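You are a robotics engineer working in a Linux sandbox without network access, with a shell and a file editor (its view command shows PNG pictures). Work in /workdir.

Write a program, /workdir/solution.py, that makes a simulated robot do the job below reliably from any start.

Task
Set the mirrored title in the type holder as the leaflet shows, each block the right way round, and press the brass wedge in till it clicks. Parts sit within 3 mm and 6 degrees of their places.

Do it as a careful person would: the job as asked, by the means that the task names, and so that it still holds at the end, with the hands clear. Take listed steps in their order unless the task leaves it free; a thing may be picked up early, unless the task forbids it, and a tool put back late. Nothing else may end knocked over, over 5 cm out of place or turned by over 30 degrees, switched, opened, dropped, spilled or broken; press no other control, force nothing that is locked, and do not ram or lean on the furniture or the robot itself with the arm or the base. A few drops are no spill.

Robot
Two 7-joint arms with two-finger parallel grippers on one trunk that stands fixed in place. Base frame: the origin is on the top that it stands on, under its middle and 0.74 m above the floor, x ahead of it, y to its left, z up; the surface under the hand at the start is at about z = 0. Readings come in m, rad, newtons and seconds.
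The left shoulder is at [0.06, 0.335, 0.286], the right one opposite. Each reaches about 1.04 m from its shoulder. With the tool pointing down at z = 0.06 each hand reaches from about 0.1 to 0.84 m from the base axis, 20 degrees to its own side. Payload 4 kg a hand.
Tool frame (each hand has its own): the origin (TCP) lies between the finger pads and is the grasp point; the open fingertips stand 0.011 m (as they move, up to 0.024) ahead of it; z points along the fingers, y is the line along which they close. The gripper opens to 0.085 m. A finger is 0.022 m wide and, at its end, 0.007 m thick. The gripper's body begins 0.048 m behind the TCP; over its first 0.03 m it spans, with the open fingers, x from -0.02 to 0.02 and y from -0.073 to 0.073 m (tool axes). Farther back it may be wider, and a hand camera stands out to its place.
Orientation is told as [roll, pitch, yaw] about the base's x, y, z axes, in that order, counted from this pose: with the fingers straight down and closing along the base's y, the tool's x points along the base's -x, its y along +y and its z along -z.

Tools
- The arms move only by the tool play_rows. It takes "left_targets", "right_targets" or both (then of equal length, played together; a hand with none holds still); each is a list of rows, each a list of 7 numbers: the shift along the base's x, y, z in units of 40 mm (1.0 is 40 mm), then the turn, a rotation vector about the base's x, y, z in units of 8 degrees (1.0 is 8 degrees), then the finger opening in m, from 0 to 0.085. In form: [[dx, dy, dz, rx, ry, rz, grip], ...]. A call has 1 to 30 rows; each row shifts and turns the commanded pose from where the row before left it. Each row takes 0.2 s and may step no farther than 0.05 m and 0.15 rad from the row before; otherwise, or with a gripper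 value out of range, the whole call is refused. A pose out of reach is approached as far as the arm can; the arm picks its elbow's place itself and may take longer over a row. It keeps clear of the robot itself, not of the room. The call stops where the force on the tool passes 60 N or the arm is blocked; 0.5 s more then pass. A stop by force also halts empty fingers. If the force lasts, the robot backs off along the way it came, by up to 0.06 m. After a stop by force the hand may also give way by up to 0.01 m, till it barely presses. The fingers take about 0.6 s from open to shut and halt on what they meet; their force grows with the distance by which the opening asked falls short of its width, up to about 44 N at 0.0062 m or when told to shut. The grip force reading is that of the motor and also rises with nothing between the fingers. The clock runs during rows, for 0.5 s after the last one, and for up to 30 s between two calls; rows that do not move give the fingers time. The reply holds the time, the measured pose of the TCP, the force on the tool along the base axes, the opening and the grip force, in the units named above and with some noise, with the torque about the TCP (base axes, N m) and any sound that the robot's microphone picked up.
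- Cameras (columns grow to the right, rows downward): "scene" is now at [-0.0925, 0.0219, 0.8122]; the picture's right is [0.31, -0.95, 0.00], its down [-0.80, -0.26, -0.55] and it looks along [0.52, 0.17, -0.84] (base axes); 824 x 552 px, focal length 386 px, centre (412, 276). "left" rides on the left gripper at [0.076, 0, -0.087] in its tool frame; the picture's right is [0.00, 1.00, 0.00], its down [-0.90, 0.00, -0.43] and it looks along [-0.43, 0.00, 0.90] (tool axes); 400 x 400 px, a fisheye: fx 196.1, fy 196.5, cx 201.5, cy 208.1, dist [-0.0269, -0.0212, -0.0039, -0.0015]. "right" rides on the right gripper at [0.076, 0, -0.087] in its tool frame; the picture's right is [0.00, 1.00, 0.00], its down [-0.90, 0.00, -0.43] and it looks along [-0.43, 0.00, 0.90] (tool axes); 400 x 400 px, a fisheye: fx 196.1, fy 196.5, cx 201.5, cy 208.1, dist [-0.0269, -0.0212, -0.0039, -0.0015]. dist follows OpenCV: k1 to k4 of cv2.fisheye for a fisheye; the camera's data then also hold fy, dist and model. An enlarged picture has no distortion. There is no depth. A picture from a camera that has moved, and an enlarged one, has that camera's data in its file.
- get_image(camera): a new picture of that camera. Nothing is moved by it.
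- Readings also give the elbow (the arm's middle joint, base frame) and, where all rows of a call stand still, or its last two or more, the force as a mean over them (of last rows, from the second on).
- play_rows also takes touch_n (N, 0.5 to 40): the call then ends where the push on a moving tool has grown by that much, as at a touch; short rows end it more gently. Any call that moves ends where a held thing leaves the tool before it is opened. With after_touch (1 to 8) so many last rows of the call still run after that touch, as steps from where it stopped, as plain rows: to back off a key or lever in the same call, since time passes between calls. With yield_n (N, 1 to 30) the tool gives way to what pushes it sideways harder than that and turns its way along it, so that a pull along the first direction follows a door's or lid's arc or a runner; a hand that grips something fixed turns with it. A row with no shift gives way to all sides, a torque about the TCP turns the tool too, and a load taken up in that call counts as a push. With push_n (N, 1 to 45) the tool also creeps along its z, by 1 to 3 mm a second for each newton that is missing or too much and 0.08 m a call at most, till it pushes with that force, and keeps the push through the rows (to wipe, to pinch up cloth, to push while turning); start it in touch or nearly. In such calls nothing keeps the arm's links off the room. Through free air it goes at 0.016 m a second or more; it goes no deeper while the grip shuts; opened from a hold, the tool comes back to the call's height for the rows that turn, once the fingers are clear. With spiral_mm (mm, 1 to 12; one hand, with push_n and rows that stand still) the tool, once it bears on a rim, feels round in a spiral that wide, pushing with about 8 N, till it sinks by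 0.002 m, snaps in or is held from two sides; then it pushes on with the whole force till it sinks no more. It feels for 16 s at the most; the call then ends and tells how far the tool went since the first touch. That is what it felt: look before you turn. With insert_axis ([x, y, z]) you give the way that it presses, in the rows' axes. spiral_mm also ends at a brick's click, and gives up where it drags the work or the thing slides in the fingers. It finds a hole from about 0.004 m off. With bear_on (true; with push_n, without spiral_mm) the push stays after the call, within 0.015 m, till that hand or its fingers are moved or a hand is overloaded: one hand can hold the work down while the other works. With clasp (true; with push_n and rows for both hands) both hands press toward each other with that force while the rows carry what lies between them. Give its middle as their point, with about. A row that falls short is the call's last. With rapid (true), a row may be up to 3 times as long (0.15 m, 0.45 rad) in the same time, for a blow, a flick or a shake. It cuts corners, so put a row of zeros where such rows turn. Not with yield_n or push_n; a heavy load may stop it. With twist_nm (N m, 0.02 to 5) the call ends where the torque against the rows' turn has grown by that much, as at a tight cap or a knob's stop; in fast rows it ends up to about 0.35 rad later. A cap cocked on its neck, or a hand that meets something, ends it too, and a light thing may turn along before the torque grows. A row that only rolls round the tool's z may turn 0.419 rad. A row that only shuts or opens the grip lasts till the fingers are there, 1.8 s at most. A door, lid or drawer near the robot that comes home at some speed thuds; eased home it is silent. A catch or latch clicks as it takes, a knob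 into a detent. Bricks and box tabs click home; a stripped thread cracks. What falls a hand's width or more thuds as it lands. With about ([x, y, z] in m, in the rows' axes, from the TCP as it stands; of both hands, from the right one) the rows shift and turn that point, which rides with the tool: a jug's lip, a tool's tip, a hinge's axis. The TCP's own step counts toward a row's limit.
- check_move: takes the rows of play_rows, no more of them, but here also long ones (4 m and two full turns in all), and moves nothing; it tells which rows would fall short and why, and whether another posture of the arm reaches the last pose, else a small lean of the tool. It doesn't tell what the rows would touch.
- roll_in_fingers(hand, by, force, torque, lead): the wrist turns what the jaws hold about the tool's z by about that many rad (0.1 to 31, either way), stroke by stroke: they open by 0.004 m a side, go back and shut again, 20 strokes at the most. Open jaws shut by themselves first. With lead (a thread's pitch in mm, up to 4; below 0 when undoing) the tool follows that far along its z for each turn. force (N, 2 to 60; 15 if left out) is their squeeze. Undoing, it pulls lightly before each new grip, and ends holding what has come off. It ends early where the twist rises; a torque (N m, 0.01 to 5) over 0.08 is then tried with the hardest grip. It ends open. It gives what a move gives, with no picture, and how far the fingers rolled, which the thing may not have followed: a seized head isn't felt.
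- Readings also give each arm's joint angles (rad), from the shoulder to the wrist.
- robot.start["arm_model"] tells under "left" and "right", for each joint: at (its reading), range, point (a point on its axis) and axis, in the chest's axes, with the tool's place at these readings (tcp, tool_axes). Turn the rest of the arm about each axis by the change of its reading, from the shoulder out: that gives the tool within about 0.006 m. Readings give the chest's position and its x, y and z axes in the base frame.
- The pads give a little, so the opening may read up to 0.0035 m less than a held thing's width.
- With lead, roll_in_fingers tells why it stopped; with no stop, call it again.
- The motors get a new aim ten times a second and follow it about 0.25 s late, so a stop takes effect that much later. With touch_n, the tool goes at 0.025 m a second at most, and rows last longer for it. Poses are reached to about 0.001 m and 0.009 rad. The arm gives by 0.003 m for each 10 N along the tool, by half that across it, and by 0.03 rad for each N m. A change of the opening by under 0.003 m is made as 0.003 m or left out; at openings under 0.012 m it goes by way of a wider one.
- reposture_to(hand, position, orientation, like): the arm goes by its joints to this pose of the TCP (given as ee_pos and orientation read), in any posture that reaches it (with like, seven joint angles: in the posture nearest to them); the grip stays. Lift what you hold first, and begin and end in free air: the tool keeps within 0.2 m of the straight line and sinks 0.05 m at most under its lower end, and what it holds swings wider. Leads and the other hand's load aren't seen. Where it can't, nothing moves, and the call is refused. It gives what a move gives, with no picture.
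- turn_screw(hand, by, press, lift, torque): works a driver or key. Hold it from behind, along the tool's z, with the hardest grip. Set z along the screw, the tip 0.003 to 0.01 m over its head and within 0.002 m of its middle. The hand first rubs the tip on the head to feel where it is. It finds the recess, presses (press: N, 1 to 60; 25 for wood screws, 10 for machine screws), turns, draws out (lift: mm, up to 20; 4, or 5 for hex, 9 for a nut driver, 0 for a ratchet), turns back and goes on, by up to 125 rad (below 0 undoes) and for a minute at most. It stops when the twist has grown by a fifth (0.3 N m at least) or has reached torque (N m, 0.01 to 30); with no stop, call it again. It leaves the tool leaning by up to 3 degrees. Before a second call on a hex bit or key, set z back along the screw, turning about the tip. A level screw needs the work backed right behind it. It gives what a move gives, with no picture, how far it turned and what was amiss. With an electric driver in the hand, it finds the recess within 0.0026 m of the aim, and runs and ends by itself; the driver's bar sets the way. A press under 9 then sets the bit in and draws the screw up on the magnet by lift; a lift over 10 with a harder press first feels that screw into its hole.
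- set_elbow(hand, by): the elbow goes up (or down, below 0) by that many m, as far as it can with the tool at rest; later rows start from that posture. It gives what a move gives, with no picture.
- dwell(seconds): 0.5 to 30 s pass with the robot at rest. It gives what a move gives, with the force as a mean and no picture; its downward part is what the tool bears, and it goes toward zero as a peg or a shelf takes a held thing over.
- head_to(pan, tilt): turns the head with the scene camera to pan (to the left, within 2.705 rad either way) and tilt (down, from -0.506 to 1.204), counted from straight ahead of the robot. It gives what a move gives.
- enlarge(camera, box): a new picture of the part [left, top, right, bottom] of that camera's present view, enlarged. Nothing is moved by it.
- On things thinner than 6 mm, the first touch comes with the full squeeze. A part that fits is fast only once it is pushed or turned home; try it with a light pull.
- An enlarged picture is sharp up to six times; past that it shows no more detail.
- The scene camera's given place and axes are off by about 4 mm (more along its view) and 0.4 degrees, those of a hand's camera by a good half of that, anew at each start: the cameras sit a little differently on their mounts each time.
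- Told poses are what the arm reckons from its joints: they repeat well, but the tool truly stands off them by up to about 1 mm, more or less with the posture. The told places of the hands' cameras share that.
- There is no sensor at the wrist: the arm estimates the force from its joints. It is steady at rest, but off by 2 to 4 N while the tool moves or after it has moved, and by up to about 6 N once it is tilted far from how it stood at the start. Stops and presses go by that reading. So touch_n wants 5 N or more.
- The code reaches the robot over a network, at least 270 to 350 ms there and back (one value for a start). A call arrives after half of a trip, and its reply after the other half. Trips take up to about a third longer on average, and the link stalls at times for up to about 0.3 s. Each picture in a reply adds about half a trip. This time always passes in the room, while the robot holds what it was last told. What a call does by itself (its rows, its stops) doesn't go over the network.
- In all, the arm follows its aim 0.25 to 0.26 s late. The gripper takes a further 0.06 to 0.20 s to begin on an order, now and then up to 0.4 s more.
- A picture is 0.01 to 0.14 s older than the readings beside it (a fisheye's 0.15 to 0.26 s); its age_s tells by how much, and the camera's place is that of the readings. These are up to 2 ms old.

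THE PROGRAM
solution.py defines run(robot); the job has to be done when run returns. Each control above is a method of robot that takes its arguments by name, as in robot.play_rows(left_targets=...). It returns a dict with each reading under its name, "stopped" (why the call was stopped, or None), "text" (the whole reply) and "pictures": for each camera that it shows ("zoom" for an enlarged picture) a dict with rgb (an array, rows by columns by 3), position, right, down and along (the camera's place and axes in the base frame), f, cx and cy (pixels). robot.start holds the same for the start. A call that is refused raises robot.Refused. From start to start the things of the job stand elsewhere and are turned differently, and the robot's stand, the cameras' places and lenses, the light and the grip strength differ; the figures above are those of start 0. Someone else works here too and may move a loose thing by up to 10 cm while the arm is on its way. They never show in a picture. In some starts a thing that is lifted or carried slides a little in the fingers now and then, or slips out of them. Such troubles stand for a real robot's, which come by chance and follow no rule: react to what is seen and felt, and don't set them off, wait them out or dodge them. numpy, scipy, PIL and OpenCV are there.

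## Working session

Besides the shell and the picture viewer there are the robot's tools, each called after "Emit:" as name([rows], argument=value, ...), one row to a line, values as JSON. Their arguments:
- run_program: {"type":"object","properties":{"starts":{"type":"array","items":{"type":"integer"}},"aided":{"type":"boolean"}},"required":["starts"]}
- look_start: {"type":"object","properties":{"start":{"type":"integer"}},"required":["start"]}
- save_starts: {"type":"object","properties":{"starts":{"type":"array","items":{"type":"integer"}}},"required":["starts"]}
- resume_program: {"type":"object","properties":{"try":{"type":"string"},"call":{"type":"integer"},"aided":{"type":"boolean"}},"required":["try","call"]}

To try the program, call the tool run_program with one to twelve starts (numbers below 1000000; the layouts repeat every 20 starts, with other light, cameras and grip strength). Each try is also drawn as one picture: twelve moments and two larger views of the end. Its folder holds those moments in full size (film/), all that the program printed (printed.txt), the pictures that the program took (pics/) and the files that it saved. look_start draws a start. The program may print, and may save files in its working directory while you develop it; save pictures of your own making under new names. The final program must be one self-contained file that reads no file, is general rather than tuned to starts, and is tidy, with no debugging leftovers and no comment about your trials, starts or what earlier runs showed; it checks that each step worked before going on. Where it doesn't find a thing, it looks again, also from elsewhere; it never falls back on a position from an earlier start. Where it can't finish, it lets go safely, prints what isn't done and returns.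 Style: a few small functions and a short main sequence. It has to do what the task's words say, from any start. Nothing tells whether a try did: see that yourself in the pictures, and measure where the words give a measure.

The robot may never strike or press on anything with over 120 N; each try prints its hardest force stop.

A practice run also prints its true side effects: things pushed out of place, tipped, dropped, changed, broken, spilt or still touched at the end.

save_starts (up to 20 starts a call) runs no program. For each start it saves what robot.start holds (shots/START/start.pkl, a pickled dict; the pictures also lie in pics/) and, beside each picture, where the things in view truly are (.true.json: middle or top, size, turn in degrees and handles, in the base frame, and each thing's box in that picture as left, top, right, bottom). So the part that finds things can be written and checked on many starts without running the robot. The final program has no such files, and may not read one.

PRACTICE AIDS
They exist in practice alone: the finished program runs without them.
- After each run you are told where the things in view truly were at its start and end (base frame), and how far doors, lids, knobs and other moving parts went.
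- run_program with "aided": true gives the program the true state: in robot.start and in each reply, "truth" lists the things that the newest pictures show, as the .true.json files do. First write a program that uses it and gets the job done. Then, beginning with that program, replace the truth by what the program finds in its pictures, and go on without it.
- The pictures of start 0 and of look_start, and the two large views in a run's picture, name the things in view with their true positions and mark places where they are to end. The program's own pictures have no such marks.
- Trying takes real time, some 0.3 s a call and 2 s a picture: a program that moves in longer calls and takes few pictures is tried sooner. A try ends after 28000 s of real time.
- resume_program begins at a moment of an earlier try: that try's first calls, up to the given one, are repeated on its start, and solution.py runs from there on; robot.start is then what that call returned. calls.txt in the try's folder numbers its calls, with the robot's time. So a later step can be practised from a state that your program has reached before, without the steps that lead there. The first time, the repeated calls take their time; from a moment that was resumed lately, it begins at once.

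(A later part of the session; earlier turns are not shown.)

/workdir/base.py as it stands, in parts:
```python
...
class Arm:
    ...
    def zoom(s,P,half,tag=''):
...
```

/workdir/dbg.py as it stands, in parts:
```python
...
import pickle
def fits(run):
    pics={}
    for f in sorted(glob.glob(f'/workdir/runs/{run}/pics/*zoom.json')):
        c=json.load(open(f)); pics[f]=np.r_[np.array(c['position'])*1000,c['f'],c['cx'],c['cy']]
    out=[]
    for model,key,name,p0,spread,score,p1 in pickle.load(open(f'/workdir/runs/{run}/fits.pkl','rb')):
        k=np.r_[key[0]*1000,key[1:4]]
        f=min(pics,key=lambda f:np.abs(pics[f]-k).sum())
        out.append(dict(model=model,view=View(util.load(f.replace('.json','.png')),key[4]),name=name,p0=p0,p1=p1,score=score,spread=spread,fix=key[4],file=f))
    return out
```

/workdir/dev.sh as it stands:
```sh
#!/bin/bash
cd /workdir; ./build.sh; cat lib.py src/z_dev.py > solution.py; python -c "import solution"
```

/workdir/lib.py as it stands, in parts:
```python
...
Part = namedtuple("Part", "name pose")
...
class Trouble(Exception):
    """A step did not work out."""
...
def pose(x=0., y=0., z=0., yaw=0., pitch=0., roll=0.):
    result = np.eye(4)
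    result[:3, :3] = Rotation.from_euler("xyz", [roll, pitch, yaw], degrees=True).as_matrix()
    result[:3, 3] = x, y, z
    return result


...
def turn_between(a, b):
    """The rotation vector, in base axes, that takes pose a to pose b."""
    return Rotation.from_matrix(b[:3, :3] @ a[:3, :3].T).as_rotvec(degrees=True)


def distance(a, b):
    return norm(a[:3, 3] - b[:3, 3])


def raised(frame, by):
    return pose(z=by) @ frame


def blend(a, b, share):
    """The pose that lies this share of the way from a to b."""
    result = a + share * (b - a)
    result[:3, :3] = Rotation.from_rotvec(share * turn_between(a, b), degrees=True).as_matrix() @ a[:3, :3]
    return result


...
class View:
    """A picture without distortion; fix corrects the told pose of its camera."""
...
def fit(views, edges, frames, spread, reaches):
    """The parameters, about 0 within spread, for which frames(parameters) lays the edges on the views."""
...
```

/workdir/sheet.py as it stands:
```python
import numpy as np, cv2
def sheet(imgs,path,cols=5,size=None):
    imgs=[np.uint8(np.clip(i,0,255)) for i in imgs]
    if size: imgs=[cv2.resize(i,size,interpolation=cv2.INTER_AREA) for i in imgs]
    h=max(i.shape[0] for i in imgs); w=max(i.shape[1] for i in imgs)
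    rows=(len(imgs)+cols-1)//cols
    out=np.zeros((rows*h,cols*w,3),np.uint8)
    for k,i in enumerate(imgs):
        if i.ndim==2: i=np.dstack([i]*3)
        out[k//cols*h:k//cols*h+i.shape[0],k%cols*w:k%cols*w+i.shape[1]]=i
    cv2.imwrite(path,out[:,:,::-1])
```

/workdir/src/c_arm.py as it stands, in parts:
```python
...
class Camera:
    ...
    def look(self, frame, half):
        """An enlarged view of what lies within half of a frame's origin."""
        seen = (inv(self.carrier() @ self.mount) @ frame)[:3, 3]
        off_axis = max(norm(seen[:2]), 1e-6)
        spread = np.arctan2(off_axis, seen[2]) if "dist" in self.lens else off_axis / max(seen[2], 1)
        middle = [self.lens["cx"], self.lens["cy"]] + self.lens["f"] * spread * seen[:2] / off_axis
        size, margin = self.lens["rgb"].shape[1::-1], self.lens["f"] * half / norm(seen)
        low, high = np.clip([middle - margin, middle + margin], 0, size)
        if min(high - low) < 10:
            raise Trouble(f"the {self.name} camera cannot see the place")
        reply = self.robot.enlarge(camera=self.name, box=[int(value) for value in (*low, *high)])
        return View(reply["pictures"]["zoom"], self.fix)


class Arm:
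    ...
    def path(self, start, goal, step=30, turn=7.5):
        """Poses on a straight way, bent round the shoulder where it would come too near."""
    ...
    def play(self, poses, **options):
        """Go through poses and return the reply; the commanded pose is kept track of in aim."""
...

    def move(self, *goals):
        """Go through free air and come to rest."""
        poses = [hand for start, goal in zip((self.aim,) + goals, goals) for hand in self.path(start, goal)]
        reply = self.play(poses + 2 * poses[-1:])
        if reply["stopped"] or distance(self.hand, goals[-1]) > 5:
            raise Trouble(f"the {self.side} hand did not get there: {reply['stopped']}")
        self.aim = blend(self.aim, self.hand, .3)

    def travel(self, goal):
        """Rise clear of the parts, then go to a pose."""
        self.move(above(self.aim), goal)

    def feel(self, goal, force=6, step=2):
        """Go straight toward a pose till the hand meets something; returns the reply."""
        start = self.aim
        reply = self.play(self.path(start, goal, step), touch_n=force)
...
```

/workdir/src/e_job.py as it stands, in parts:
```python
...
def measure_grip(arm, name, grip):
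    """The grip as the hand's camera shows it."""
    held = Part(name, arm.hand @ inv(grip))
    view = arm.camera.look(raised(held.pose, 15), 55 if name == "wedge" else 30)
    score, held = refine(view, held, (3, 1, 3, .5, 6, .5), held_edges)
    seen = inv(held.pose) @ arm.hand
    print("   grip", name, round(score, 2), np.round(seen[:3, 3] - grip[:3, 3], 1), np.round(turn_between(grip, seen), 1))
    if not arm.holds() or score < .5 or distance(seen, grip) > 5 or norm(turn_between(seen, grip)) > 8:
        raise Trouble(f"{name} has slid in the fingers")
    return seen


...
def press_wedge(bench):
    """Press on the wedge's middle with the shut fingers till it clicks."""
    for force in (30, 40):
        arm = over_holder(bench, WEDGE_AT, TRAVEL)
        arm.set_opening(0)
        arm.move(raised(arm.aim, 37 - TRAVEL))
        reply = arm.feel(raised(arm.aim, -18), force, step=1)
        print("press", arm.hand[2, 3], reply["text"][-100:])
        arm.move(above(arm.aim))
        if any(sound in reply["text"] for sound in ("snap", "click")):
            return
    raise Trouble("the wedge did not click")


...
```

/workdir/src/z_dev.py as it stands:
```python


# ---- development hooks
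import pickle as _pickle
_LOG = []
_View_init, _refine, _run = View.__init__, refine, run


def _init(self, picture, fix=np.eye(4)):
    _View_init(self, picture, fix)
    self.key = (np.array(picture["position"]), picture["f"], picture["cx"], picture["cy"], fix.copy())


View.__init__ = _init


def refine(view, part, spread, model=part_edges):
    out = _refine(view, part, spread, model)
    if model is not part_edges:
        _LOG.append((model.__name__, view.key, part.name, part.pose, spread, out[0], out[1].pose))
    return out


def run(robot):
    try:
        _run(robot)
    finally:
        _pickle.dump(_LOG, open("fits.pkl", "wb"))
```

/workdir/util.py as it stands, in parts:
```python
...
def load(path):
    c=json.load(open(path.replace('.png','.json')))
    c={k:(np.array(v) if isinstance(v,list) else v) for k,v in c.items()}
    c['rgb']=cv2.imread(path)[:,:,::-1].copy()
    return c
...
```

View /workdir/v/a.png

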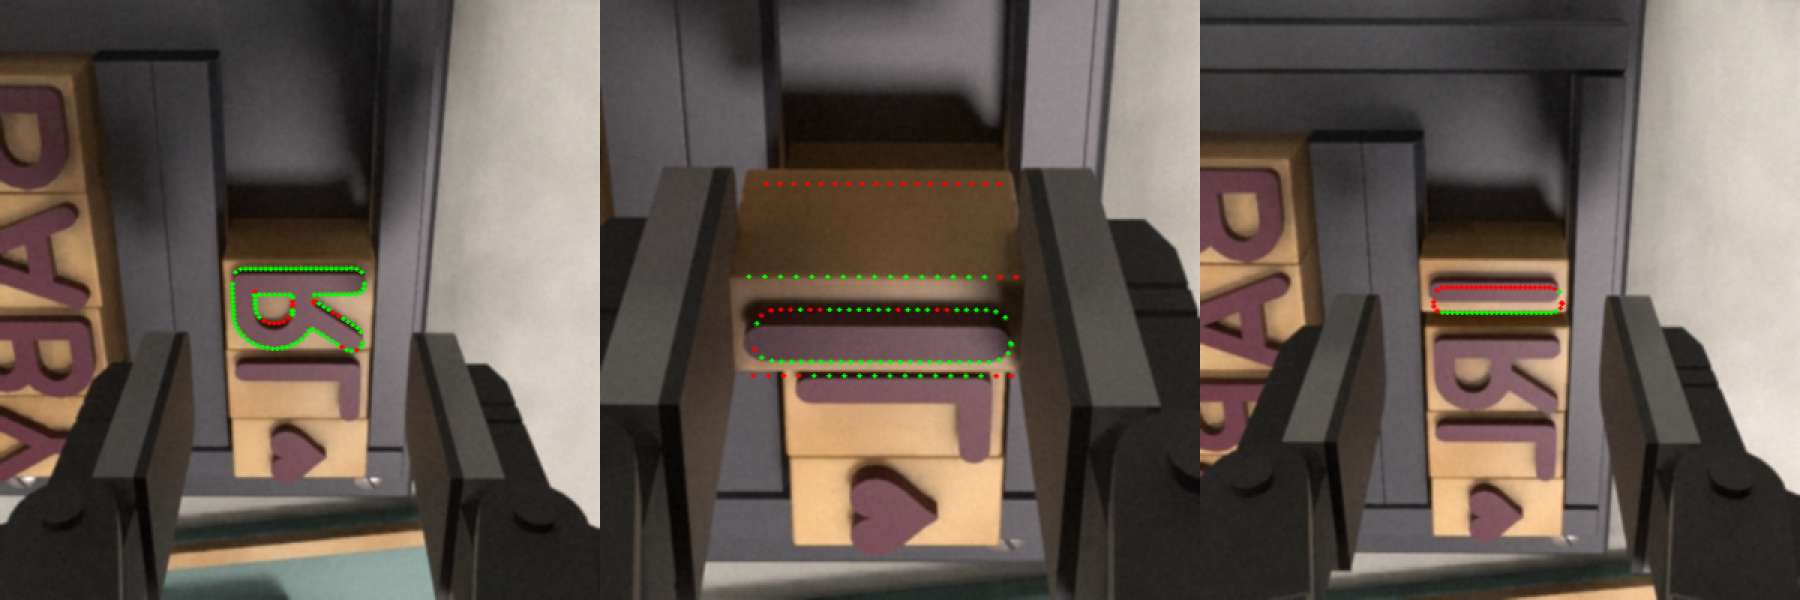

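```bash
cd /workdir && python - <<'EOF'
p='src/c_arm.py'; s=open(p).read()
s=s.replace('''        seen = (inv(self.carrier() @ self.mount) @ frame)[:3, 3]
''','''        eye = self.carrier() @ self.mount
        seen = (inv(eye) @ frame)[:3, 3]
''').replace('''View(reply["pictures"]["zoom"], self.fix)''','''View({**reply["pictures"]["zoom"], "position": eye[:3, 3] / 1000}, self.fix)''')
old=s[s.index("    def move(self"):s.index("    def travel")]
new='''    def move(self, *goals):
        """Go through free air and come to rest."""
        for _ in range(3):
            poses = [hand for start, goal in zip((self.aim,) + goals, goals) for hand in self.path(start, goal)]
            stopped = self.play(poses + 2 * poses[-1:])["stopped"]
            if stopped:
                raise Trouble(stopped)
            if distance(self.hand, goals[-1]) < 2:
                self.aim = blend(self.aim, self.hand, .3)
                return
            print("   again", np.round((self.hand - goals[-1])[:3, 3], 1))
            self.aim, goals = self.hand, goals[-1:]
        raise Trouble(f"the {self.side} hand does not get there")

'''
s=s.replace(old,new)
open(p,'w').write(s)

p='src/e_job.py'; s=open(p).read()
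s=s.replace('''    score, held = refine(view, held, (3, 1, 3, .5, 6, .5), held_edges)
''','''    fits = [refine(view, Part(name, held.pose @ pose(x, 0, z)), (3, .5, 3, .5, .7, .5), held_edges)
            for x, z in ((0, 0), (3, 0), (-3, 0), (0, 4), (0, -4))]
    score, held = max(fits, key=lambda fit: fit[0])
''').replace(" or distance(seen, grip) > 5 or norm(turn_between(seen, grip)) > 8",' or distance(seen, grip) > 6')
s=s.replace("arm.feel(raised(arm.aim, -18), force, step=1)","arm.feel(raised(arm.aim, -24), force, step=1)")
s=s.replace('''        print("press", arm.hand[2, 3], reply["text"][-100:])''','''        print("press", arm.hand[2, 3], reply["stopped"], [k for k in reply if "sound" in k or "heard" in k], reply.get("heard"))''')
open(p,'w').write(s)

p='src/z_dev.py'; s=open(p).read()
s=s.replace('''picture["cy"], fix.copy())''','''picture["cy"], fix.copy(), float(np.sum(picture["rgb"])))''')
s+='''

_FILE = []


def print(*args):
    if not _FILE:
        _FILE.append(open("log.txt", "w"))
    _FILE[0].write(" ".join(map(str, args)) + "\\n")
    _FILE[0].flush()
    if str(args[0]).startswith(("Not", "done")) or "again" in str(args[0]):
        __import__("builtins").print(*[str(a)[:110] for a in args])
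'''
open(p,'w').write(s)
s=open('dbg.py').read()
a=s.index('def fits')
s=s[:a]+'''def fits(run):
    pics={}
    for f in sorted(glob.glob(f'/workdir/runs/{run}/pics/*zoom.json')):
        c=json.load(open(f)); pics[f]=np.r_[np.array(c['position'])*1000,c['f'],c['cx'],c['cy']]
    out=[]
    for model,key,name,p0,spread,score,p1 in pickle.load(open(f'/workdir/runs/{run}/fits.pkl','rb')):
        k=np.r_[key[0]*1000,key[1:4]]
        c=sorted(pics,key=lambda f:np.abs(pics[f]-k).sum())[:6]
        f=min(c,key=lambda f:abs(float(util.load(f.replace('.json','.png'))['rgb'].sum())-key[5]))
        out.append(dict(model=model,view=View({**util.load(f.replace('.json','.png')),'position':key[0]},key[4]),name=name,p0=p0,p1=p1,score=score,spread=spread,fix=key[4],file=f))
    return out
'''
open('dbg.py','w').write(s)
EOF
./dev.sh
```

```text
(no output)
```

Emit:
run_program(starts=[0,1,3,4,6,7,8,9])

```text
start 0: the program ran to its end; ended at 520 s after 251 calls; force stops 0; side effects: none; picture: runs/012_start0/film.png
truly, at the start (base frame, m): type block middle [0.311, 0.137, 0.018], turned 61.0 degrees; type block middle [0.408, 0.153, 0.018], turned -106.0 degrees; type block middle [0.372, 0.236, 0.018], turned -124.0 degrees; type block middle [0.276, 0.182, 0.018], turned -138.0 degrees; type block middle [0.342, 0.186, 0.018], turned -118.0 degrees; type block middle [0.487, 0.279, 0.012], turned -104.0 degrees; type block middle [0.29, 0.236, 0.018], turned -128.0 degrees; type block middle [0.366, 0.103, 0.018], turned -121.0 degrees; type block middle [0.546, 0.24, 0.012], turned 86.0 degrees; locking wedge middle [0.282, 0.089, 0.017], turned -122.0 degrees; type board middle [0.331, 0.169, 0.005], turned -122.0 degrees; leaflet middle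 [0.618, 0.004, 0.133], turned -135.0 degrees; leaflet middle [0.314, -0.3, 0.133], turned -135.0 degrees; tie ribbon middle [0.084, -0.148, 0.001]
truly, at the end (base frame, m): type block middle [0.251, -0.015, 0.02], turned -135.0 degrees; type block middle [0.201, -0.064, 0.02], turned -135.0 degrees; type block middle [0.218, -0.048, 0.02], turned -135.0 degrees; type block middle [0.235, -0.031, 0.02], turned -135.0 degrees; type block middle [0.214, 0.026, 0.02], turned -135.0 degrees; type block middle [0.201, 0.014, 0.02], turned -135.0 degrees; type block middle [0.187, 0.0, 0.02], turned -135.0 degrees; type block middle [0.176, -0.012, 0.02], turned 45.0 degrees; type block middle [0.163, -0.025, 0.02], turned -135.0 degrees; locking wedge middle [0.168, -0.058, 0.019], turned -135.0 degrees; leaflet middle [0.314, -0.3, 0.133], turned -135.0 degrees
stopped in row 12 (left hand): the held thing left the tool; the commanded pose is now the measured one; tryin
stopped in row 4 (right hand): the held thing left the tool; the commanded pose is now the measured one; tryin
done

start 1: the program ran to its end; ended at 534 s after 284 calls; force stops 0; side effects: none; picture: runs/012_start1/film.png
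truly, at the start (base frame, m): type block middle [0.293, 0.079, 0.018], turned 122.0 degrees; type block middle [0.403, 0.064, 0.018], turned 77.0 degrees; type block middle [0.375, 0.145, 0.018], turned -138.0 degrees; type block middle [0.218, 0.109, 0.018], turned -54.0 degrees; type block middle [0.334, 0.105, 0.018], turned -132.0 degrees; type block middle [0.31, 0.288, 0.012], turned 123.0 degrees; type block middle [0.298, 0.166, 0.018], turned 149.0 degrees; type block middle [0.336, 0.019, 0.018], turned -135.0 degrees; type block middle [0.49, 0.226, 0.012], turned 110.0 degrees; locking wedge middle [0.251, 0.027, 0.017], turned -136.0 degrees; leaflet middle [0.585, -0.014, 0.133], turned -136.0 degrees; type board middle [0.319, 0.092, 0.005], turned -136.0 degrees; leaflet middle [0.278, -0.335, 0.133], turned -135.0 degrees
truly, at the end (base frame, m): type block middle [0.215, -0.05, 0.02], turned -135.0 degrees; type block middle [0.165, -0.1, 0.02], turned -135.0 degrees; type block middle [0.182, -0.083, 0.02], turned -135.0 degrees; type block middle [0.199, -0.066, 0.02], turned -135.0 degrees; type block middle [0.178, -0.009, 0.02], turned -135.0 degrees; type block middle [0.166, -0.021, 0.02], turned -135.0 degrees; type block middle [0.15, -0.037, 0.02], turned -135.0 degrees; type block middle [0.139, -0.048, 0.02], turned 45.0 degrees; type block middle [0.126, -0.061, 0.02], turned -135.0 degrees; locking wedge middle [0.167, -0.055, 0.037], turned -137.0 degrees; leaflet middle [0.278, -0.335, 0.133], turned -135.0 degrees
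Y is no longer where it was; trying again
stopped in row 6 (right hand): the held thing left the tool; the commanded pose is now the measured one; tryin
stopped in row 6 (right hand): the held thing left the tool; the commanded pose is now the measured one; tryin
stopped in row 8 (right hand): the held thing left the tool; the commanded pose is now the measured one; tryin
Not finished: no loose wedge was found

start 3: the program ran to its end; ended at 493 s after 230 calls; force stops 0; side effects: none; picture: runs/012_start3/film.png
truly, at the start (base frame, m): type block middle [0.355, 0.055, 0.018], turned 47.0 degrees; type block middle [0.442, 0.049, 0.018], turned -140.0 degrees; type block middle [0.439, 0.135, 0.018], turned -138.0 degrees; type block middle [0.28, 0.096, 0.018], turned 138.0 degrees; type block middle [0.397, 0.095, 0.018], turned -132.0 degrees; type block middle [0.266, 0.358, 0.012], turned -121.0 degrees; type block middle [0.353, 0.141, 0.018], turned 45.0 degrees; type block middle [0.4, 0.009, 0.018], turned -135.0 degrees; type block middle [0.464, 0.253, 0.012], turned -148.0 degrees; locking wedge middle [0.315, 0.016, 0.017], turned -136.0 degrees; leaflet middle [0.582, -0.031, 0.133], turned -135.0 degrees; type board middle [0.383, 0.081, 0.005], turned -136.0 degrees; leaflet middle [0.278, -0.335, 0.133], turned -135.0 degrees
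truly, at the end (base frame, m): type block middle [0.215, -0.05, 0.02], turned -135.0 degrees; type block middle [0.166, -0.099, 0.02], turned -135.0 degrees; type block middle [0.182, -0.083, 0.02], turned -135.0 degrees; type block middle [0.199, -0.066, 0.02], turned -135.0 degrees; type block middle [0.178, -0.009, 0.02], turned -135.0 degrees; type block middle [0.166, -0.022, 0.02], turned -135.0 degrees; type block middle [0.152, -0.035, 0.02], turned -135.0 degrees; type block middle [0.14, -0.047, 0.02], turned 44.0 degrees; type block middle [0.127, -0.06, 0.02], turned -136.0 degrees; locking wedge middle [0.133, -0.093, 0.019], turned -135.0 degrees; leaflet middle [0.278, -0.335, 0.133], turned -135.0 degrees
   again [2.  0.6 0.1]
done

start 4: the program ran to its end; ended at 463 s after 227 calls; force stops 0; side effects: none; picture: runs/012_start4/film.png
truly, at the start (base frame, m): type block middle [0.37, 0.076, 0.018], turned 27.0 degrees; type block middle [0.47, 0.086, 0.018], turned -138.0 degrees; type block middle [0.465, 0.172, 0.018], turned -136.0 degrees; type block middle [0.338, 0.134, 0.018], turned -136.0 degrees; type block middle [0.407, 0.141, 0.018], turned 47.0 degrees; type block middle [0.372, 0.285, 0.012], turned -39.0 degrees; type block middle [0.378, 0.199, 0.018], turned -78.0 degrees; type block middle [0.429, 0.044, 0.018], turned -133.0 degrees; type block middle [0.55, 0.226, 0.012], turned 169.0 degrees; locking wedge middle [0.344, 0.049, 0.017], turned -134.0 degrees; leaflet middle [0.618, 0.004, 0.133], turned -135.0 degrees; type board middle [0.41, 0.116, 0.005], turned -134.0 degrees; leaflet middle [0.314, -0.3, 0.133], turned -135.0 degrees
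truly, at the end (base frame, m): type block middle [0.251, -0.015, 0.02], turned -135.0 degrees; type block middle [0.2, -0.064, 0.02], turned -135.0 degrees; type block middle [0.218, -0.048, 0.02], turned -135.0 degrees; type block middle [0.235, -0.031, 0.02], turned -135.0 degrees; type block middle [0.214, 0.026, 0.02], turned -135.0 degrees; type block middle [0.202, 0.013, 0.02], turned -135.0 degrees; type block middle [0.188, 0.0, 0.02], turned -135.0 degrees; type block middle [0.176, -0.012, 0.02], turned 45.0 degrees; type block middle [0.163, -0.025, 0.02], turned -135.0 degrees; locking wedge middle [0.168, -0.058, 0.019], turned -135.0 degrees; leaflet middle [0.314, -0.3, 0.133], turned -135.0 degrees
   again [-2.2  0.2 -0.3]
done

start 6: the program ran to its end; ended at 414 s after 198 calls; force stops 0; side effects: none; picture: runs/012_start6/film.png
truly, at the start (base frame, m): type block middle [0.263, 0.105, 0.018], turned 63.0 degrees; type block middle [0.347, 0.124, 0.018], turned -124.0 degrees; type block middle [0.32, 0.206, 0.018], turned -122.0 degrees; type block middle [0.207, 0.137, 0.018], turned -122.0 degrees; type block middle [0.292, 0.156, 0.018], turned -116.0 degrees; type block middle [0.504, 0.19, 0.012], turned 4.0 degrees; type block middle [0.236, 0.187, 0.018], turned 61.0 degrees; type block middle [0.319, 0.073, 0.018], turned -119.0 degrees; type block middle [0.367, -0.024, 0.012], turned 157.0 degrees; locking wedge middle [0.235, 0.056, 0.017], turned -120.0 degrees; leaflet middle [0.582, -0.031, 0.133], turned -135.0 degrees; type board middle [0.282, 0.138, 0.005], turned -120.0 degrees; leaflet middle [0.278, -0.335, 0.133], turned -135.0 degrees
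truly, at the end (base frame, m): type block middle [0.215, -0.05, 0.02], turned -135.0 degrees; type block middle [0.166, -0.099, 0.02], turned -135.0 degrees; type block middle [0.183, -0.083, 0.02], turned -135.0 degrees; type block middle [0.199, -0.066, 0.02], turned -135.0 degrees; type block middle [0.178, -0.01, 0.02], turned -135.0 degrees; type block middle [0.166, -0.022, 0.02], turned -135.0 degrees; type block middle [0.152, -0.036, 0.02], turned -135.0 degrees; type block middle [0.141, -0.047, 0.02], turned 45.0 degrees; type block middle [0.128, -0.06, 0.02], turned -135.0 degrees; locking wedge middle [0.133, -0.093, 0.019], turned -135.0 degrees; leaflet middle [0.278, -0.335, 0.133], turned -135.0 degrees
   again [-1.4 -1.6 -0.1]
done

start 7: the program ran to its end; ended at 488 s after 230 calls; force stops 0; side effects: none; picture: runs/012_start7/film.png
truly, at the start (base frame, m): type block middle [0.383, 0.108, 0.018], turned 93.0 degrees; type block middle [0.456, 0.145, 0.018], turned -134.0 degrees; type block middle [0.444, 0.231, 0.018], turned -132.0 degrees; type block middle [0.36, 0.174, 0.018], turned -104.0 degrees; type block middle [0.407, 0.186, 0.018], turned -126.0 degrees; type block middle [0.418, 0.29, 0.018], turned 43.0 degrees; type block middle [0.358, 0.228, 0.018], turned 51.0 degrees; type block middle [0.425, 0.071, 0.018], turned -52.0 degrees; type block middle [0.528, 0.312, 0.012], turned 49.0 degrees; locking wedge middle [0.333, 0.099, 0.017], turned -130.0 degrees; leaflet middle [0.349, -0.264, 0.133], turned -135.0 degrees; leaflet middle [0.649, 0.054, 0.133], turned -132.0 degrees; type board middle [0.394, 0.171, 0.005], turned -130.0 degrees; tie ribbon middle [0.119, -0.113, 0.001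]
truly, at the end (base frame, m): type block middle [0.286, 0.02, 0.02], turned -135.0 degrees; type block middle [0.236, -0.029, 0.02], turned -134.0 degrees; type block middle [0.253, -0.012, 0.02], turned -134.0 degrees; type block middle [0.27, 0.004, 0.02], turned -134.0 degrees; type block middle [0.249, 0.062, 0.02], turned -135.0 degrees; type block middle [0.237, 0.049, 0.02], turned -135.0 degrees; type block middle [0.222, 0.036, 0.02], turned -135.0 degrees; type block middle [0.211, 0.024, 0.02], turned -135.0 degrees; type block middle [0.198, 0.011, 0.02], turned -135.0 degrees; locking wedge middle [0.204, -0.023, 0.019], turned -135.0 degrees; leaflet middle [0.349, -0.264, 0.133], turned -135.0 degrees
   again [ 0.8  1.7 -1.4]
done

start 8: the program ran to its end; ended at 385 s after 193 calls; force stops 0; side effects: none; picture: runs/012_start8/film.png
truly, at the start (base frame, m): type block middle [0.275, 0.095, 0.018], turned 37.0 degrees; type block middle [0.364, 0.054, 0.018], turned 124.0 degrees; type block middle [0.371, 0.161, 0.018], turned -148.0 degrees; type block middle [0.257, 0.158, 0.018], turned -151.0 degrees; type block middle [0.323, 0.128, 0.018], turned -142.0 degrees; type block middle [0.503, 0.186, 0.012], turned -139.0 degrees; type block middle [0.287, 0.181, 0.018], turned 35.0 degrees; type block middle [0.301, 0.047, 0.018], turned 136.0 degrees; type block middle [0.517, 0.095, 0.012], turned -85.0 degrees; locking wedge middle [0.229, 0.064, 0.017], turned -146.0 degrees; leaflet middle [0.582, -0.031, 0.133], turned -135.0 degrees; leaflet middle [0.278, -0.335, 0.133], turned -135.0 degrees; type board middle [0.307, 0.117, 0.005], turned -146.0 degrees
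truly, at the end (base frame, m): type block middle [0.215, -0.051, 0.02], turned -135.0 degrees; type block middle [0.166, -0.1, 0.02], turned -135.0 degrees; type block middle [0.183, -0.083, 0.02], turned -135.0 degrees; type block middle [0.199, -0.066, 0.02], turned -135.0 degrees; type block middle [0.178, -0.01, 0.02], turned -135.0 degrees; type block middle [0.166, -0.022, 0.02], turned -135.0 degrees; type block middle [0.152, -0.035, 0.02], turned -135.0 degrees; type block middle [0.141, -0.047, 0.02], turned 45.0 degrees; type block middle [0.128, -0.06, 0.02], turned -135.0 degrees; locking wedge middle [0.133, -0.093, 0.019], turned -135.0 degrees; leaflet middle [0.278, -0.335, 0.133], turned -135.0 degrees
done

start 9: the program ran to its end; ended at 585 s after 264 calls; force stops 0; side effects: none; picture: runs/012_start9/film.png
truly, at the start (base frame, m): type block middle [0.338, 0.25, 0.018], turned 52.0 degrees; type block middle [0.424, 0.252, 0.018], turned -135.0 degrees; type block middle [0.413, 0.338, 0.018], turned -133.0 degrees; type block middle [0.276, 0.297, 0.018], turned 42.0 degrees; type block middle [0.376, 0.294, 0.018], turned -127.0 degrees; type block middle [0.379, 0.398, 0.018], turned 60.0 degrees; type block middle [0.327, 0.336, 0.018], turned 50.0 degrees; type block middle [0.39, 0.189, 0.018], turned 48.0 degrees; type block middle [0.588, 0.253, 0.012], turned 134.0 degrees; locking wedge middle [0.301, 0.208, 0.017], turned -131.0 degrees; type board middle [0.362, 0.279, 0.005], turned -131.0 degrees; leaflet middle [0.653, 0.04, 0.133], turned -135.0 degrees; leaflet middle [0.349, -0.264, 0.133], turned -135.0 degrees; tie ribbon middle [0.119, -0.113, 0.001]
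truly, at the end (base frame, m): type block middle [0.285, 0.021, 0.02], turned -135.0 degrees; type block middle [0.269, 0.005, 0.02], turned -135.0 degrees; type block middle [0.253, -0.012, 0.02], turned -135.0 degrees; type block middle [0.237, -0.029, 0.02], turned -135.0 degrees; type block middle [0.249, 0.062, 0.02], turned -135.0 degrees; type block middle [0.237, 0.049, 0.02], turned -135.0 degrees; type block middle [0.223, 0.035, 0.02], turned -135.0 degrees; type block middle [0.211, 0.024, 0.02], turned 45.0 degrees; type block middle [0.198, 0.011, 0.02], turned -135.0 degrees; locking wedge middle [0.204, -0.022, 0.019], turned -135.0 degrees; leaflet middle [0.349, -0.264, 0.133], turned -135.0 degrees
   again [ 0.7  2.1 -1.1]
   again [ 0.6  2.1 -0.9]
done
```

Emit:
run_program(starts=[10,11,13,14,15,16,17,18,19])

```text
start 10: the program ran to its end; ended at 483 s after 231 calls; force stops 0; side effects: none; picture: runs/013_start10/film.png
truly, at the start (base frame, m): type block middle [0.287, 0.093, 0.018], turned 51.0 degrees; type block middle [0.376, 0.079, 0.018], turned 69.0 degrees; type block middle [0.367, 0.164, 0.018], turned -172.0 degrees; type block middle [0.24, 0.136, 0.018], turned -134.0 degrees; type block middle [0.326, 0.136, 0.018], turned -128.0 degrees; type block middle [0.413, 0.307, 0.012], turned -113.0 degrees; type block middle [0.279, 0.179, 0.018], turned 49.0 degrees; type block middle [0.335, 0.05, 0.018], turned -131.0 degrees; type block middle [0.477, 0.203, 0.012], turned -48.0 degrees; locking wedge middle [0.25, 0.052, 0.017], turned -132.0 degrees; leaflet middle [0.582, -0.031, 0.133], turned -135.0 degrees; type board middle [0.313, 0.122, 0.005], turned -132.0 degrees; leaflet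 middle [0.278, -0.335, 0.133], turned -135.0 degrees
truly, at the end (base frame, m): type block middle [0.215, -0.05, 0.02], turned -135.0 degrees; type block middle [0.165, -0.099, 0.02], turned -135.0 degrees; type block middle [0.182, -0.082, 0.02], turned -135.0 degrees; type block middle [0.199, -0.066, 0.02], turned -135.0 degrees; type block middle [0.178, -0.009, 0.02], turned -135.0 degrees; type block middle [0.165, -0.021, 0.02], turned -135.0 degrees; type block middle [0.152, -0.036, 0.02], turned -135.0 degrees; type block middle [0.14, -0.048, 0.02], turned 46.0 degrees; type block middle [0.127, -0.06, 0.02], turned -134.0 degrees; locking wedge middle [0.133, -0.093, 0.019], turned -135.0 degrees; leaflet middle [0.278, -0.335, 0.133], turned -135.0 degrees
   again [ 0.9  2.  -0.4]
   again [-1.9 -1.7  0. ]
   again [0.5 2.  1. ]
done

start 11: the program ran to its end; ended at 423 s after 212 calls; force stops 0; side effects: none; picture: runs/013_start11/film.png
truly, at the start (base frame, m): type block middle [0.28, 0.078, 0.018], turned 56.0 degrees; type block middle [0.38, 0.087, 0.018], turned -33.0 degrees; type block middle [0.356, 0.152, 0.018], turned 175.0 degrees; type block middle [0.228, 0.116, 0.018], turned -129.0 degrees; type block middle [0.316, 0.113, 0.018], turned -151.0 degrees; type block middle [0.356, 0.312, 0.012], turned 36.0 degrees; type block middle [0.274, 0.152, 0.018], turned 108.0 degrees; type block middle [0.331, 0.039, 0.018], turned -126.0 degrees; type block middle [0.466, 0.047, 0.012], turned 109.0 degrees; locking wedge middle [0.246, 0.033, 0.017], turned -127.0 degrees; leaflet middle [0.582, -0.031, 0.133], turned -135.0 degrees; type board middle [0.302, 0.108, 0.005], turned -127.0 degrees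; leaflet middle [0.278, -0.335, 0.133], turned -135.0 degrees
truly, at the end (base frame, m): type block middle [0.215, -0.05, 0.02], turned -135.0 degrees; type block middle [0.166, -0.1, 0.02], turned -135.0 degrees; type block middle [0.183, -0.083, 0.02], turned -135.0 degrees; type block middle [0.199, -0.066, 0.02], turned -135.0 degrees; type block middle [0.178, -0.009, 0.02], turned -135.0 degrees; type block middle [0.166, -0.022, 0.02], turned -135.0 degrees; type block middle [0.152, -0.036, 0.02], turned -135.0 degrees; type block middle [0.14, -0.047, 0.02], turned 45.0 degrees; type block middle [0.127, -0.06, 0.02], turned -135.0 degrees; locking wedge middle [0.133, -0.093, 0.019], turned -135.0 degrees; leaflet middle [0.278, -0.335, 0.133], turned -135.0 degrees
   again [ 1.3  1.5 -1.2]
done

start 13: the program ran to its end; ended at 451 s after 219 calls; force stops 0; side effects: none; picture: runs/013_start13/film.png
truly, at the start (base frame, m): type block middle [0.309, 0.059, 0.018], turned 36.0 degrees; type block middle [0.392, 0.037, 0.018], turned -151.0 degrees; type block middle [0.442, 0.11, 0.018], turned 35.0 degrees; type block middle [0.274, 0.113, 0.018], turned -149.0 degrees; type block middle [0.357, 0.091, 0.018], turned -143.0 degrees; type block middle [0.297, 0.289, 0.012], turned 40.0 degrees; type block middle [0.336, 0.161, 0.018], turned -47.0 degrees; type block middle [0.321, -0.024, 0.018], turned 159.0 degrees; type block middle [0.445, 0.261, 0.012], turned 84.0 degrees; locking wedge middle [0.262, 0.029, 0.017], turned -147.0 degrees; leaflet middle [0.582, -0.031, 0.133], turned -135.0 degrees; type board middle [0.341, 0.08, 0.005], turned -147.0 degrees; leaflet middle [0.278, -0.335, 0.133],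 turned -135.0 degrees
truly, at the end (base frame, m): type block middle [0.215, -0.05, 0.02], turned -135.0 degrees; type block middle [0.165, -0.099, 0.02], turned -135.0 degrees; type block middle [0.182, -0.083, 0.02], turned -135.0 degrees; type block middle [0.199, -0.066, 0.02], turned -135.0 degrees; type block middle [0.178, -0.009, 0.02], turned -135.0 degrees; type block middle [0.166, -0.021, 0.02], turned -135.0 degrees; type block middle [0.152, -0.035, 0.02], turned -135.0 degrees; type block middle [0.141, -0.047, 0.02], turned 45.0 degrees; type block middle [0.128, -0.06, 0.02], turned -135.0 degrees; locking wedge middle [0.133, -0.093, 0.019], turned -135.0 degrees; leaflet middle [0.278, -0.335, 0.133], turned -135.0 degrees
   again [ 0.6 -0.9  1.8]
done

start 14: the program ran to its end; ended at 417 s after 207 calls; force stops 0; side effects: none; picture: runs/013_start14/film.png
truly, at the start (base frame, m): type block middle [0.286, 0.111, 0.018], turned 49.0 degrees; type block middle [0.372, 0.109, 0.018], turned -138.0 degrees; type block middle [0.366, 0.195, 0.018], turned -136.0 degrees; type block middle [0.24, 0.155, 0.018], turned -136.0 degrees; type block middle [0.326, 0.153, 0.018], turned -130.0 degrees; type block middle [0.504, 0.201, 0.012], turned -133.0 degrees; type block middle [0.28, 0.197, 0.018], turned 47.0 degrees; type block middle [0.323, 0.07, 0.018], turned -23.0 degrees; type block middle [0.491, 0.098, 0.012], turned 159.0 degrees; locking wedge middle [0.247, 0.07, 0.017], turned -134.0 degrees; leaflet middle [0.582, -0.031, 0.133], turned -135.0 degrees; type board middle [0.312, 0.138, 0.005], turned -134.0 degrees; leaflet middle [0.278, -0.335, 0.133], turned -135.0 degrees
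truly, at the end (base frame, m): type block middle [0.215, -0.051, 0.02], turned -135.0 degrees; type block middle [0.165, -0.101, 0.02], turned -135.0 degrees; type block middle [0.182, -0.084, 0.02], turned -135.0 degrees; type block middle [0.199, -0.067, 0.02], turned -135.0 degrees; type block middle [0.178, -0.009, 0.02], turned -135.0 degrees; type block middle [0.166, -0.022, 0.02], turned -135.0 degrees; type block middle [0.152, -0.035, 0.02], turned -135.0 degrees; type block middle [0.14, -0.047, 0.02], turned -135.0 degrees; type block middle [0.127, -0.059, 0.02], turned -135.0 degrees; locking wedge middle [0.133, -0.093, 0.019], turned -135.0 degrees; leaflet middle [0.278, -0.335, 0.133], turned -135.0 degrees
   again [-2.2  0.5  0. ]
done

start 15: the program ran to its end; ended at 504 s after 242 calls; force stops 0; side effects: none; picture: runs/013_start15/film.png
truly, at the start (base frame, m): type block middle [0.233, 0.16, 0.018], turned 86.0 degrees; type block middle [0.304, 0.21, 0.018], turned -101.0 degrees; type block middle [0.273, 0.255, 0.018], turned 165.0 degrees; type block middle [0.187, 0.168, 0.018], turned -125.0 degrees; type block middle [0.24, 0.217, 0.018], turned -93.0 degrees; type block middle [0.156, 0.401, 0.012], turned 100.0 degrees; type block middle [0.177, 0.225, 0.018], turned 84.0 degrees; type block middle [0.297, 0.152, 0.018], turned -96.0 degrees; type block middle [0.297, 0.39, 0.012], turned 136.0 degrees; locking wedge middle [0.227, 0.104, 0.017], turned -97.0 degrees; leaflet middle [0.534, -0.14, 0.133], turned -90.0 degrees; type board middle [0.238, 0.197, 0.005], turned -97.0 degrees; leaflet middle [0.534, 0.29, 0.133], turned -90.0 degrees; tie ribbon middle [0.264, -0.195, 0.001];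 door lever middle [0.672, 0.911, 0.281], turned to -0.0 degrees (shut 0.0, open 40.0)
truly, at the end (base frame, m): type block middle [0.287, 0.017, 0.02], turned -90.0 degrees; type block middle [0.288, -0.053, 0.02], turned -90.0 degrees; type block middle [0.287, -0.029, 0.02], turned -90.0 degrees; type block middle [0.288, -0.006, 0.02], turned -90.0 degrees; type block middle [0.233, 0.02, 0.02], turned -90.0 degrees; type block middle [0.233, 0.002, 0.02], turned -90.0 degrees; type block middle [0.233, -0.018, 0.02], turned -90.0 degrees; type block middle [0.233, -0.034, 0.02], turned 90.0 degrees; type block middle [0.233, -0.052, 0.02], turned -90.0 degrees; locking wedge middle [0.26, -0.072, 0.019], turned -90.0 degrees
truly, parts that move: door lever turns from 0 (shut) to 40 (open) degrees: -0 at the start, -0 to -0 on the way, -0 at the end
   again [ 1.7 -1.3 -0.5]
   again [-0.9  1.6 -0.7]
done

start 16: the program ran to its end; ended at 435 s after 212 calls; force stops 0; side effects: none; picture: runs/013_start16/film.png
truly, at the start (base frame, m): type block middle [0.268, 0.124, 0.018], turned 51.0 degrees; type block middle [0.335, 0.114, 0.018], turned -145.0 degrees; type block middle [0.34, 0.2, 0.018], turned -143.0 degrees; type block middle [0.21, 0.178, 0.018], turned -143.0 degrees; type block middle [0.295, 0.164, 0.018], turned -137.0 degrees; type block middle [0.415, 0.304, 0.012], turned -13.0 degrees; type block middle [0.255, 0.214, 0.018], turned 40.0 degrees; type block middle [0.29, 0.078, 0.018], turned -140.0 degrees; type block middle [0.55, 0.143, 0.012], turned -171.0 degrees; locking wedge middle [0.206, 0.093, 0.017], turned -141.0 degrees; leaflet middle [0.582, -0.031, 0.133], turned -135.0 degrees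; type board middle [0.279, 0.151, 0.005], turned -141.0 degrees; leaflet middle [0.278, -0.335, 0.133], turned -135.0 degrees
truly, at the end (base frame, m): type block middle [0.215, -0.05, 0.02], turned -135.0 degrees; type block middle [0.165, -0.1, 0.02], turned -135.0 degrees; type block middle [0.182, -0.083, 0.02], turned -135.0 degrees; type block middle [0.199, -0.066, 0.02], turned -135.0 degrees; type block middle [0.178, -0.009, 0.02], turned -135.0 degrees; type block middle [0.166, -0.021, 0.02], turned -135.0 degrees; type block middle [0.152, -0.035, 0.02], turned -135.0 degrees; type block middle [0.141, -0.047, 0.02], turned 45.0 degrees; type block middle [0.128, -0.06, 0.02], turned -135.0 degrees; locking wedge middle [0.133, -0.093, 0.019], turned -135.0 degrees; leaflet middle [0.278, -0.335, 0.133], turned -135.0 degrees
done

start 17: the program ran to its end; ended at 542 s after 247 calls; force stops 0; side effects: none; picture: runs/013_start17/film.png
truly, at the start (base frame, m): type block middle [0.414, 0.172, 0.018], turned 50.0 degrees; type block middle [0.507, 0.157, 0.018], turned 151.0 degrees; type block middle [0.493, 0.258, 0.018], turned -135.0 degrees; type block middle [0.339, 0.2, 0.018], turned -101.0 degrees; type block middle [0.468, 0.198, 0.018], turned -62.0 degrees; type block middle [0.323, 0.375, 0.012], turned 49.0 degrees; type block middle [0.413, 0.266, 0.018], turned 94.0 degrees; type block middle [0.461, 0.093, 0.018], turned -20.0 degrees; type block middle [0.54, 0.215, 0.018], turned -130.0 degrees; locking wedge middle [0.376, 0.131, 0.017], turned -133.0 degrees; type board middle [0.44, 0.2, 0.005], turned -133.0 degrees; leaflet middle [0.652, 0.054, 0.133], turned -136.0 degrees; leaflet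 middle [0.349, -0.264, 0.133], turned -135.0 degrees; tie ribbon middle [0.119, -0.113, 0.001]
truly, at the end (base frame, m): type block middle [0.286, 0.02, 0.02], turned -135.0 degrees; type block middle [0.236, -0.029, 0.02], turned -135.0 degrees; type block middle [0.253, -0.012, 0.02], turned -135.0 degrees; type block middle [0.27, 0.004, 0.02], turned -135.0 degrees; type block middle [0.249, 0.061, 0.02], turned -135.0 degrees; type block middle [0.237, 0.049, 0.02], turned -135.0 degrees; type block middle [0.222, 0.036, 0.02], turned -135.0 degrees; type block middle [0.211, 0.024, 0.02], turned -135.0 degrees; type block middle [0.198, 0.011, 0.02], turned -135.0 degrees; locking wedge middle [0.204, -0.023, 0.019], turned -135.0 degrees; leaflet middle [0.349, -0.264, 0.133], turned -135.0 degrees
   again [-1.  -1.3 -1.3]
done

start 18: the program ran to its end; ended at 503 s after 247 calls; force stops 0; side effects: none; picture: runs/013_start18/film.png
truly, at the start (base frame, m): type block middle [0.257, 0.142, 0.018], turned 139.0 degrees; type block middle [0.383, 0.082, 0.012], turned 70.0 degrees; type block middle [0.357, 0.235, 0.018], turned -136.0 degrees; type block middle [0.233, 0.177, 0.018], turned 28.0 degrees; type block middle [0.343, 0.134, 0.018], turned 61.0 degrees; type block middle [0.311, 0.28, 0.018], turned -138.0 degrees; type block middle [0.271, 0.238, 0.018], turned 47.0 degrees; type block middle [0.309, 0.065, 0.018], turned 117.0 degrees; type block middle [0.478, 0.09, 0.012], turned -165.0 degrees; locking wedge middle [0.237, 0.112, 0.017], turned -134.0 degrees; leaflet middle [0.582, -0.031, 0.133], turned -135.0 degrees; type board middle [0.303, 0.179, 0.005], turned -134.0 degrees; leaflet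 middle [0.278, -0.335, 0.133], turned -135.0 degrees
truly, at the end (base frame, m): type block middle [0.215, -0.05, 0.02], turned -135.0 degrees; type block middle [0.165, -0.099, 0.02], turned -135.0 degrees; type block middle [0.182, -0.083, 0.02], turned -135.0 degrees; type block middle [0.199, -0.066, 0.02], turned -135.0 degrees; type block middle [0.178, -0.01, 0.02], turned -135.0 degrees; type block middle [0.165, -0.022, 0.02], turned -135.0 degrees; type block middle [0.152, -0.036, 0.02], turned -135.0 degrees; type block middle [0.14, -0.048, 0.02], turned 45.0 degrees; type block middle [0.127, -0.06, 0.02], turned -135.0 degrees; locking wedge middle [0.212, 0.036, 0.006], turned -141.0 degrees; leaflet middle [0.278, -0.335, 0.133], turned -135.0 degrees
   again [2.2 0.5 0.1]
stopped in row 7 (right hand): the held thing left the tool; the commanded pose is now the measured one; tryin
the fingers met something above wedge; trying again
the fingers met something above wedge; trying again
the fingers met something above wedge; trying again
the fingers met something above wedge; trying again
Not finished: wedge could not be set

start 19: the program ran to its end; ended at 425 s after 213 calls; force stops 0; side effects: none; picture: runs/013_start19/film.png
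truly, at the start (base frame, m): type block middle [0.264, 0.104, 0.018], turned 57.0 degrees; type block middle [0.35, 0.112, 0.018], turned -130.0 degrees; type block middle [0.333, 0.197, 0.018], turned -128.0 degrees; type block middle [0.213, 0.142, 0.018], turned -128.0 degrees; type block middle [0.299, 0.15, 0.018], turned -122.0 degrees; type block middle [0.421, 0.278, 0.012], turned 139.0 degrees; type block middle [0.247, 0.189, 0.018], turned 55.0 degrees; type block middle [0.306, 0.042, 0.018], turned -132.0 degrees; type block middle [0.516, 0.127, 0.012], turned 118.0 degrees; locking wedge middle [0.231, 0.059, 0.017], turned -126.0 degrees; leaflet middle [0.587, -0.015, 0.133], turned -135.0 degrees; type board middle [0.287, 0.134, 0.005], turned -126.0 degrees; leaflet middle [0.278, -0.335, 0.133], turned -135.0 degrees; tie ribbon middle [0.048, -0.183, 0.001]
truly, at the end (base frame, m): type block middle [0.215, -0.05, 0.02], turned -135.0 degrees; type block middle [0.165, -0.099, 0.02], turned -135.0 degrees; type block middle [0.182, -0.082, 0.02], turned -135.0 degrees; type block middle [0.199, -0.066, 0.02], turned -135.0 degrees; type block middle [0.178, -0.009, 0.02], turned -135.0 degrees; type block middle [0.166, -0.022, 0.02], turned -135.0 degrees; type block middle [0.152, -0.035, 0.02], turned -135.0 degrees; type block middle [0.14, -0.047, 0.02], turned 45.0 degrees; type block middle [0.127, -0.059, 0.02], turned -135.0 degrees; locking wedge middle [0.133, -0.093, 0.019], turned -135.0 degrees; leaflet middle [0.278, -0.335, 0.133], turned -135.0 degrees
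done
```

```bash
cd /workdir && cat runs/012_start1/log.txt | cut -c1-150 | grep -v "seated" | tail -42
```

```text
right [165.9 -60.6  -0. ] -134.64 [-2.  -2.8 -2.6]
Y right 0
Y is no longer where it was; trying again
Y right 0
   grip Y 0.97 [ 0.4 -0.3 -0.1] [ 0.1 -0.1 -0.2]
   down [ 0.1 -0.2  1.1]
B right 0
   grip B 0.84 [ 0.4 -0.2 -0.4] [ 0.1 -0.2 -0.1]
   down [ 1.1 -0.3  1.3]
A right 0
   grip A 0.93 [ 0.3 -0.2 -0.8] [ 0.1 -0.1 -0.3]
   down [0.2 0.1 1.2]
B right 0
   grip B 0.86 [ 1.3 -0.3 -1.2] [ 0.1 -0.2 -0.1]
   down [ 0.9 -0.3  1.3]
heart right 0
stopped in row 6 (right hand): the held thing left the tool; the commanded pose is now the measured one; trying again
heart right 0
   grip heart 0.86 [-0.2 -0.3 -1. ] [ 0.   0.2 -0. ]
   down [-0.4 -0.1  0.8]
L right 180
   grip L 0.9 [-1.4  0.3 -2.1] [0.2 0.1 0.2]
   down [ 0.2 -0.6  1.3]
R right 180
   grip R 0.71 [-1.7  0.  -2. ] [-0.1 -0.1 -0.2]
   down [ 0.3 -0.1  0.6]
I right 180
stopped in row 6 (right hand): the held thing left the tool; the commanded pose is now the measured one; trying again
I right 180
   grip I 0.76 [ 1.5  0.4 -0. ] [-0.1  0.3 -0.1]
   down [ 0.4 -0.5 -0.1]
G right 180
   grip G 0.68 [-0.8  0.2 -1.4] [ 0.2 -0.2  0.1]
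   down [-0.3 -0.2  0.9]
wedge right 180
stopped in row 8 (right hand): the held thing left the tool; the commanded pose is now the measured one; trying again
Not finished: no loose wedge was found
```

```bash
cd /workdir && python - <<'EOF'
from dbg import *
t=json.load(open('shots/0/pics/000_scene.true.json'))['things']
print([x for x in t if 'wedge' in x['name']], t[0])
g=sorted(glob.glob('runs/013_start18/pics/*zoom.png'))
a=[util.load(f) for f in g[-14:]]
hand=[c['rgb'] for c in a if c['position'][2]<.4][-2:]
g=sorted(glob.glob('runs/012_start1/pics/*zoom.png'))
b=[util.load(f) for f in g[-30:]]
b=[c for c in b if c['position'][2]<.4]
b.sort(key=lambda c:np.hypot(c['position'][0]-.165,c['position'][1]+.06))
sheet(hand+[c['rgb'] for c in b[:2]],'v/a.png',2,(700,700))
EOF
ls runs/013_start18/film; grep -n "" runs/013_start18/calls.txt | tail -50 | cut -d: -f2 | tr '\n' ';'
```

```text
[{'name': 'locking wedge', 'centre': [0.282, 0.089, 0.017], 'size': [0.012, 0.084, 0.021], 'yaw': -122.0, 'tilt': 0, 'foot_top_z': [0.006, 0.027], 'box': [418, 313, 450, 342]}] {'name': 'type block', 'centre': [0.311, 0.137, 0.018], 'size': [0.023, 0.03, 0.023], 'yaw': 61.0, 'tilt': 0, 'foot_top_z': [0.006, 0.029], 'box': [410, 302, 426, 320]}
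00_0s.png
01_24s.png
02_56s.png
03_79s.png
04_106s.png
05_136s.png
06_175s.png
07_222s.png
08_274s.png
09_342s.png
10_426s.png
11_503s.png
198 417.5 s play_rows;199 419.2 s play_rows;200 420.7 s play_rows;201 425.5 s play_rows;202 427.2 s play_rows;203 427.6 s enlarge;204 428.4 s enlarge;205 429.1 s enlarge;206 429.8 s enlarge;207 430.5 s enlarge;208 433.1 s enlarge;209 433.8 s check_move;210 438.7 s play_rows;211 439.1 s enlarge;212 441.1 s play_rows;213 443.2 s play_rows;214 444.9 s play_rows;215 446.4 s play_rows;216 451.3 s play_rows;217 452.9 s play_rows;218 453.3 s enlarge;219 454.1 s enlarge;220 454.8 s enlarge;221 455.5 s enlarge;222 456.1 s enlarge;223 458.5 s enlarge;224 459.2 s check_move;225 464.1 s play_rows;226 464.4 s enlarge;227 466.4 s play_rows;228 468.5 s play_rows;229 470.1 s play_rows;230 471.6 s play_rows;231 476.4 s play_rows;232 478.1 s play_rows;233 478.5 s enlarge;234 479.3 s enlarge;235 479.9 s enlarge;236 480.6 s enlarge;237 481.2 s enlarge;238 483.1 s enlarge;239 483.8 s check_move;240 488.7 s play_rows;241 489.2 s enlarge;242 491.2 s play_rows;243 493.5 s play_rows;244 495.1 s play_rows;245 496.6 s play_rows;246 501.4 s play_rows;247 503.1 s play_rows;
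```

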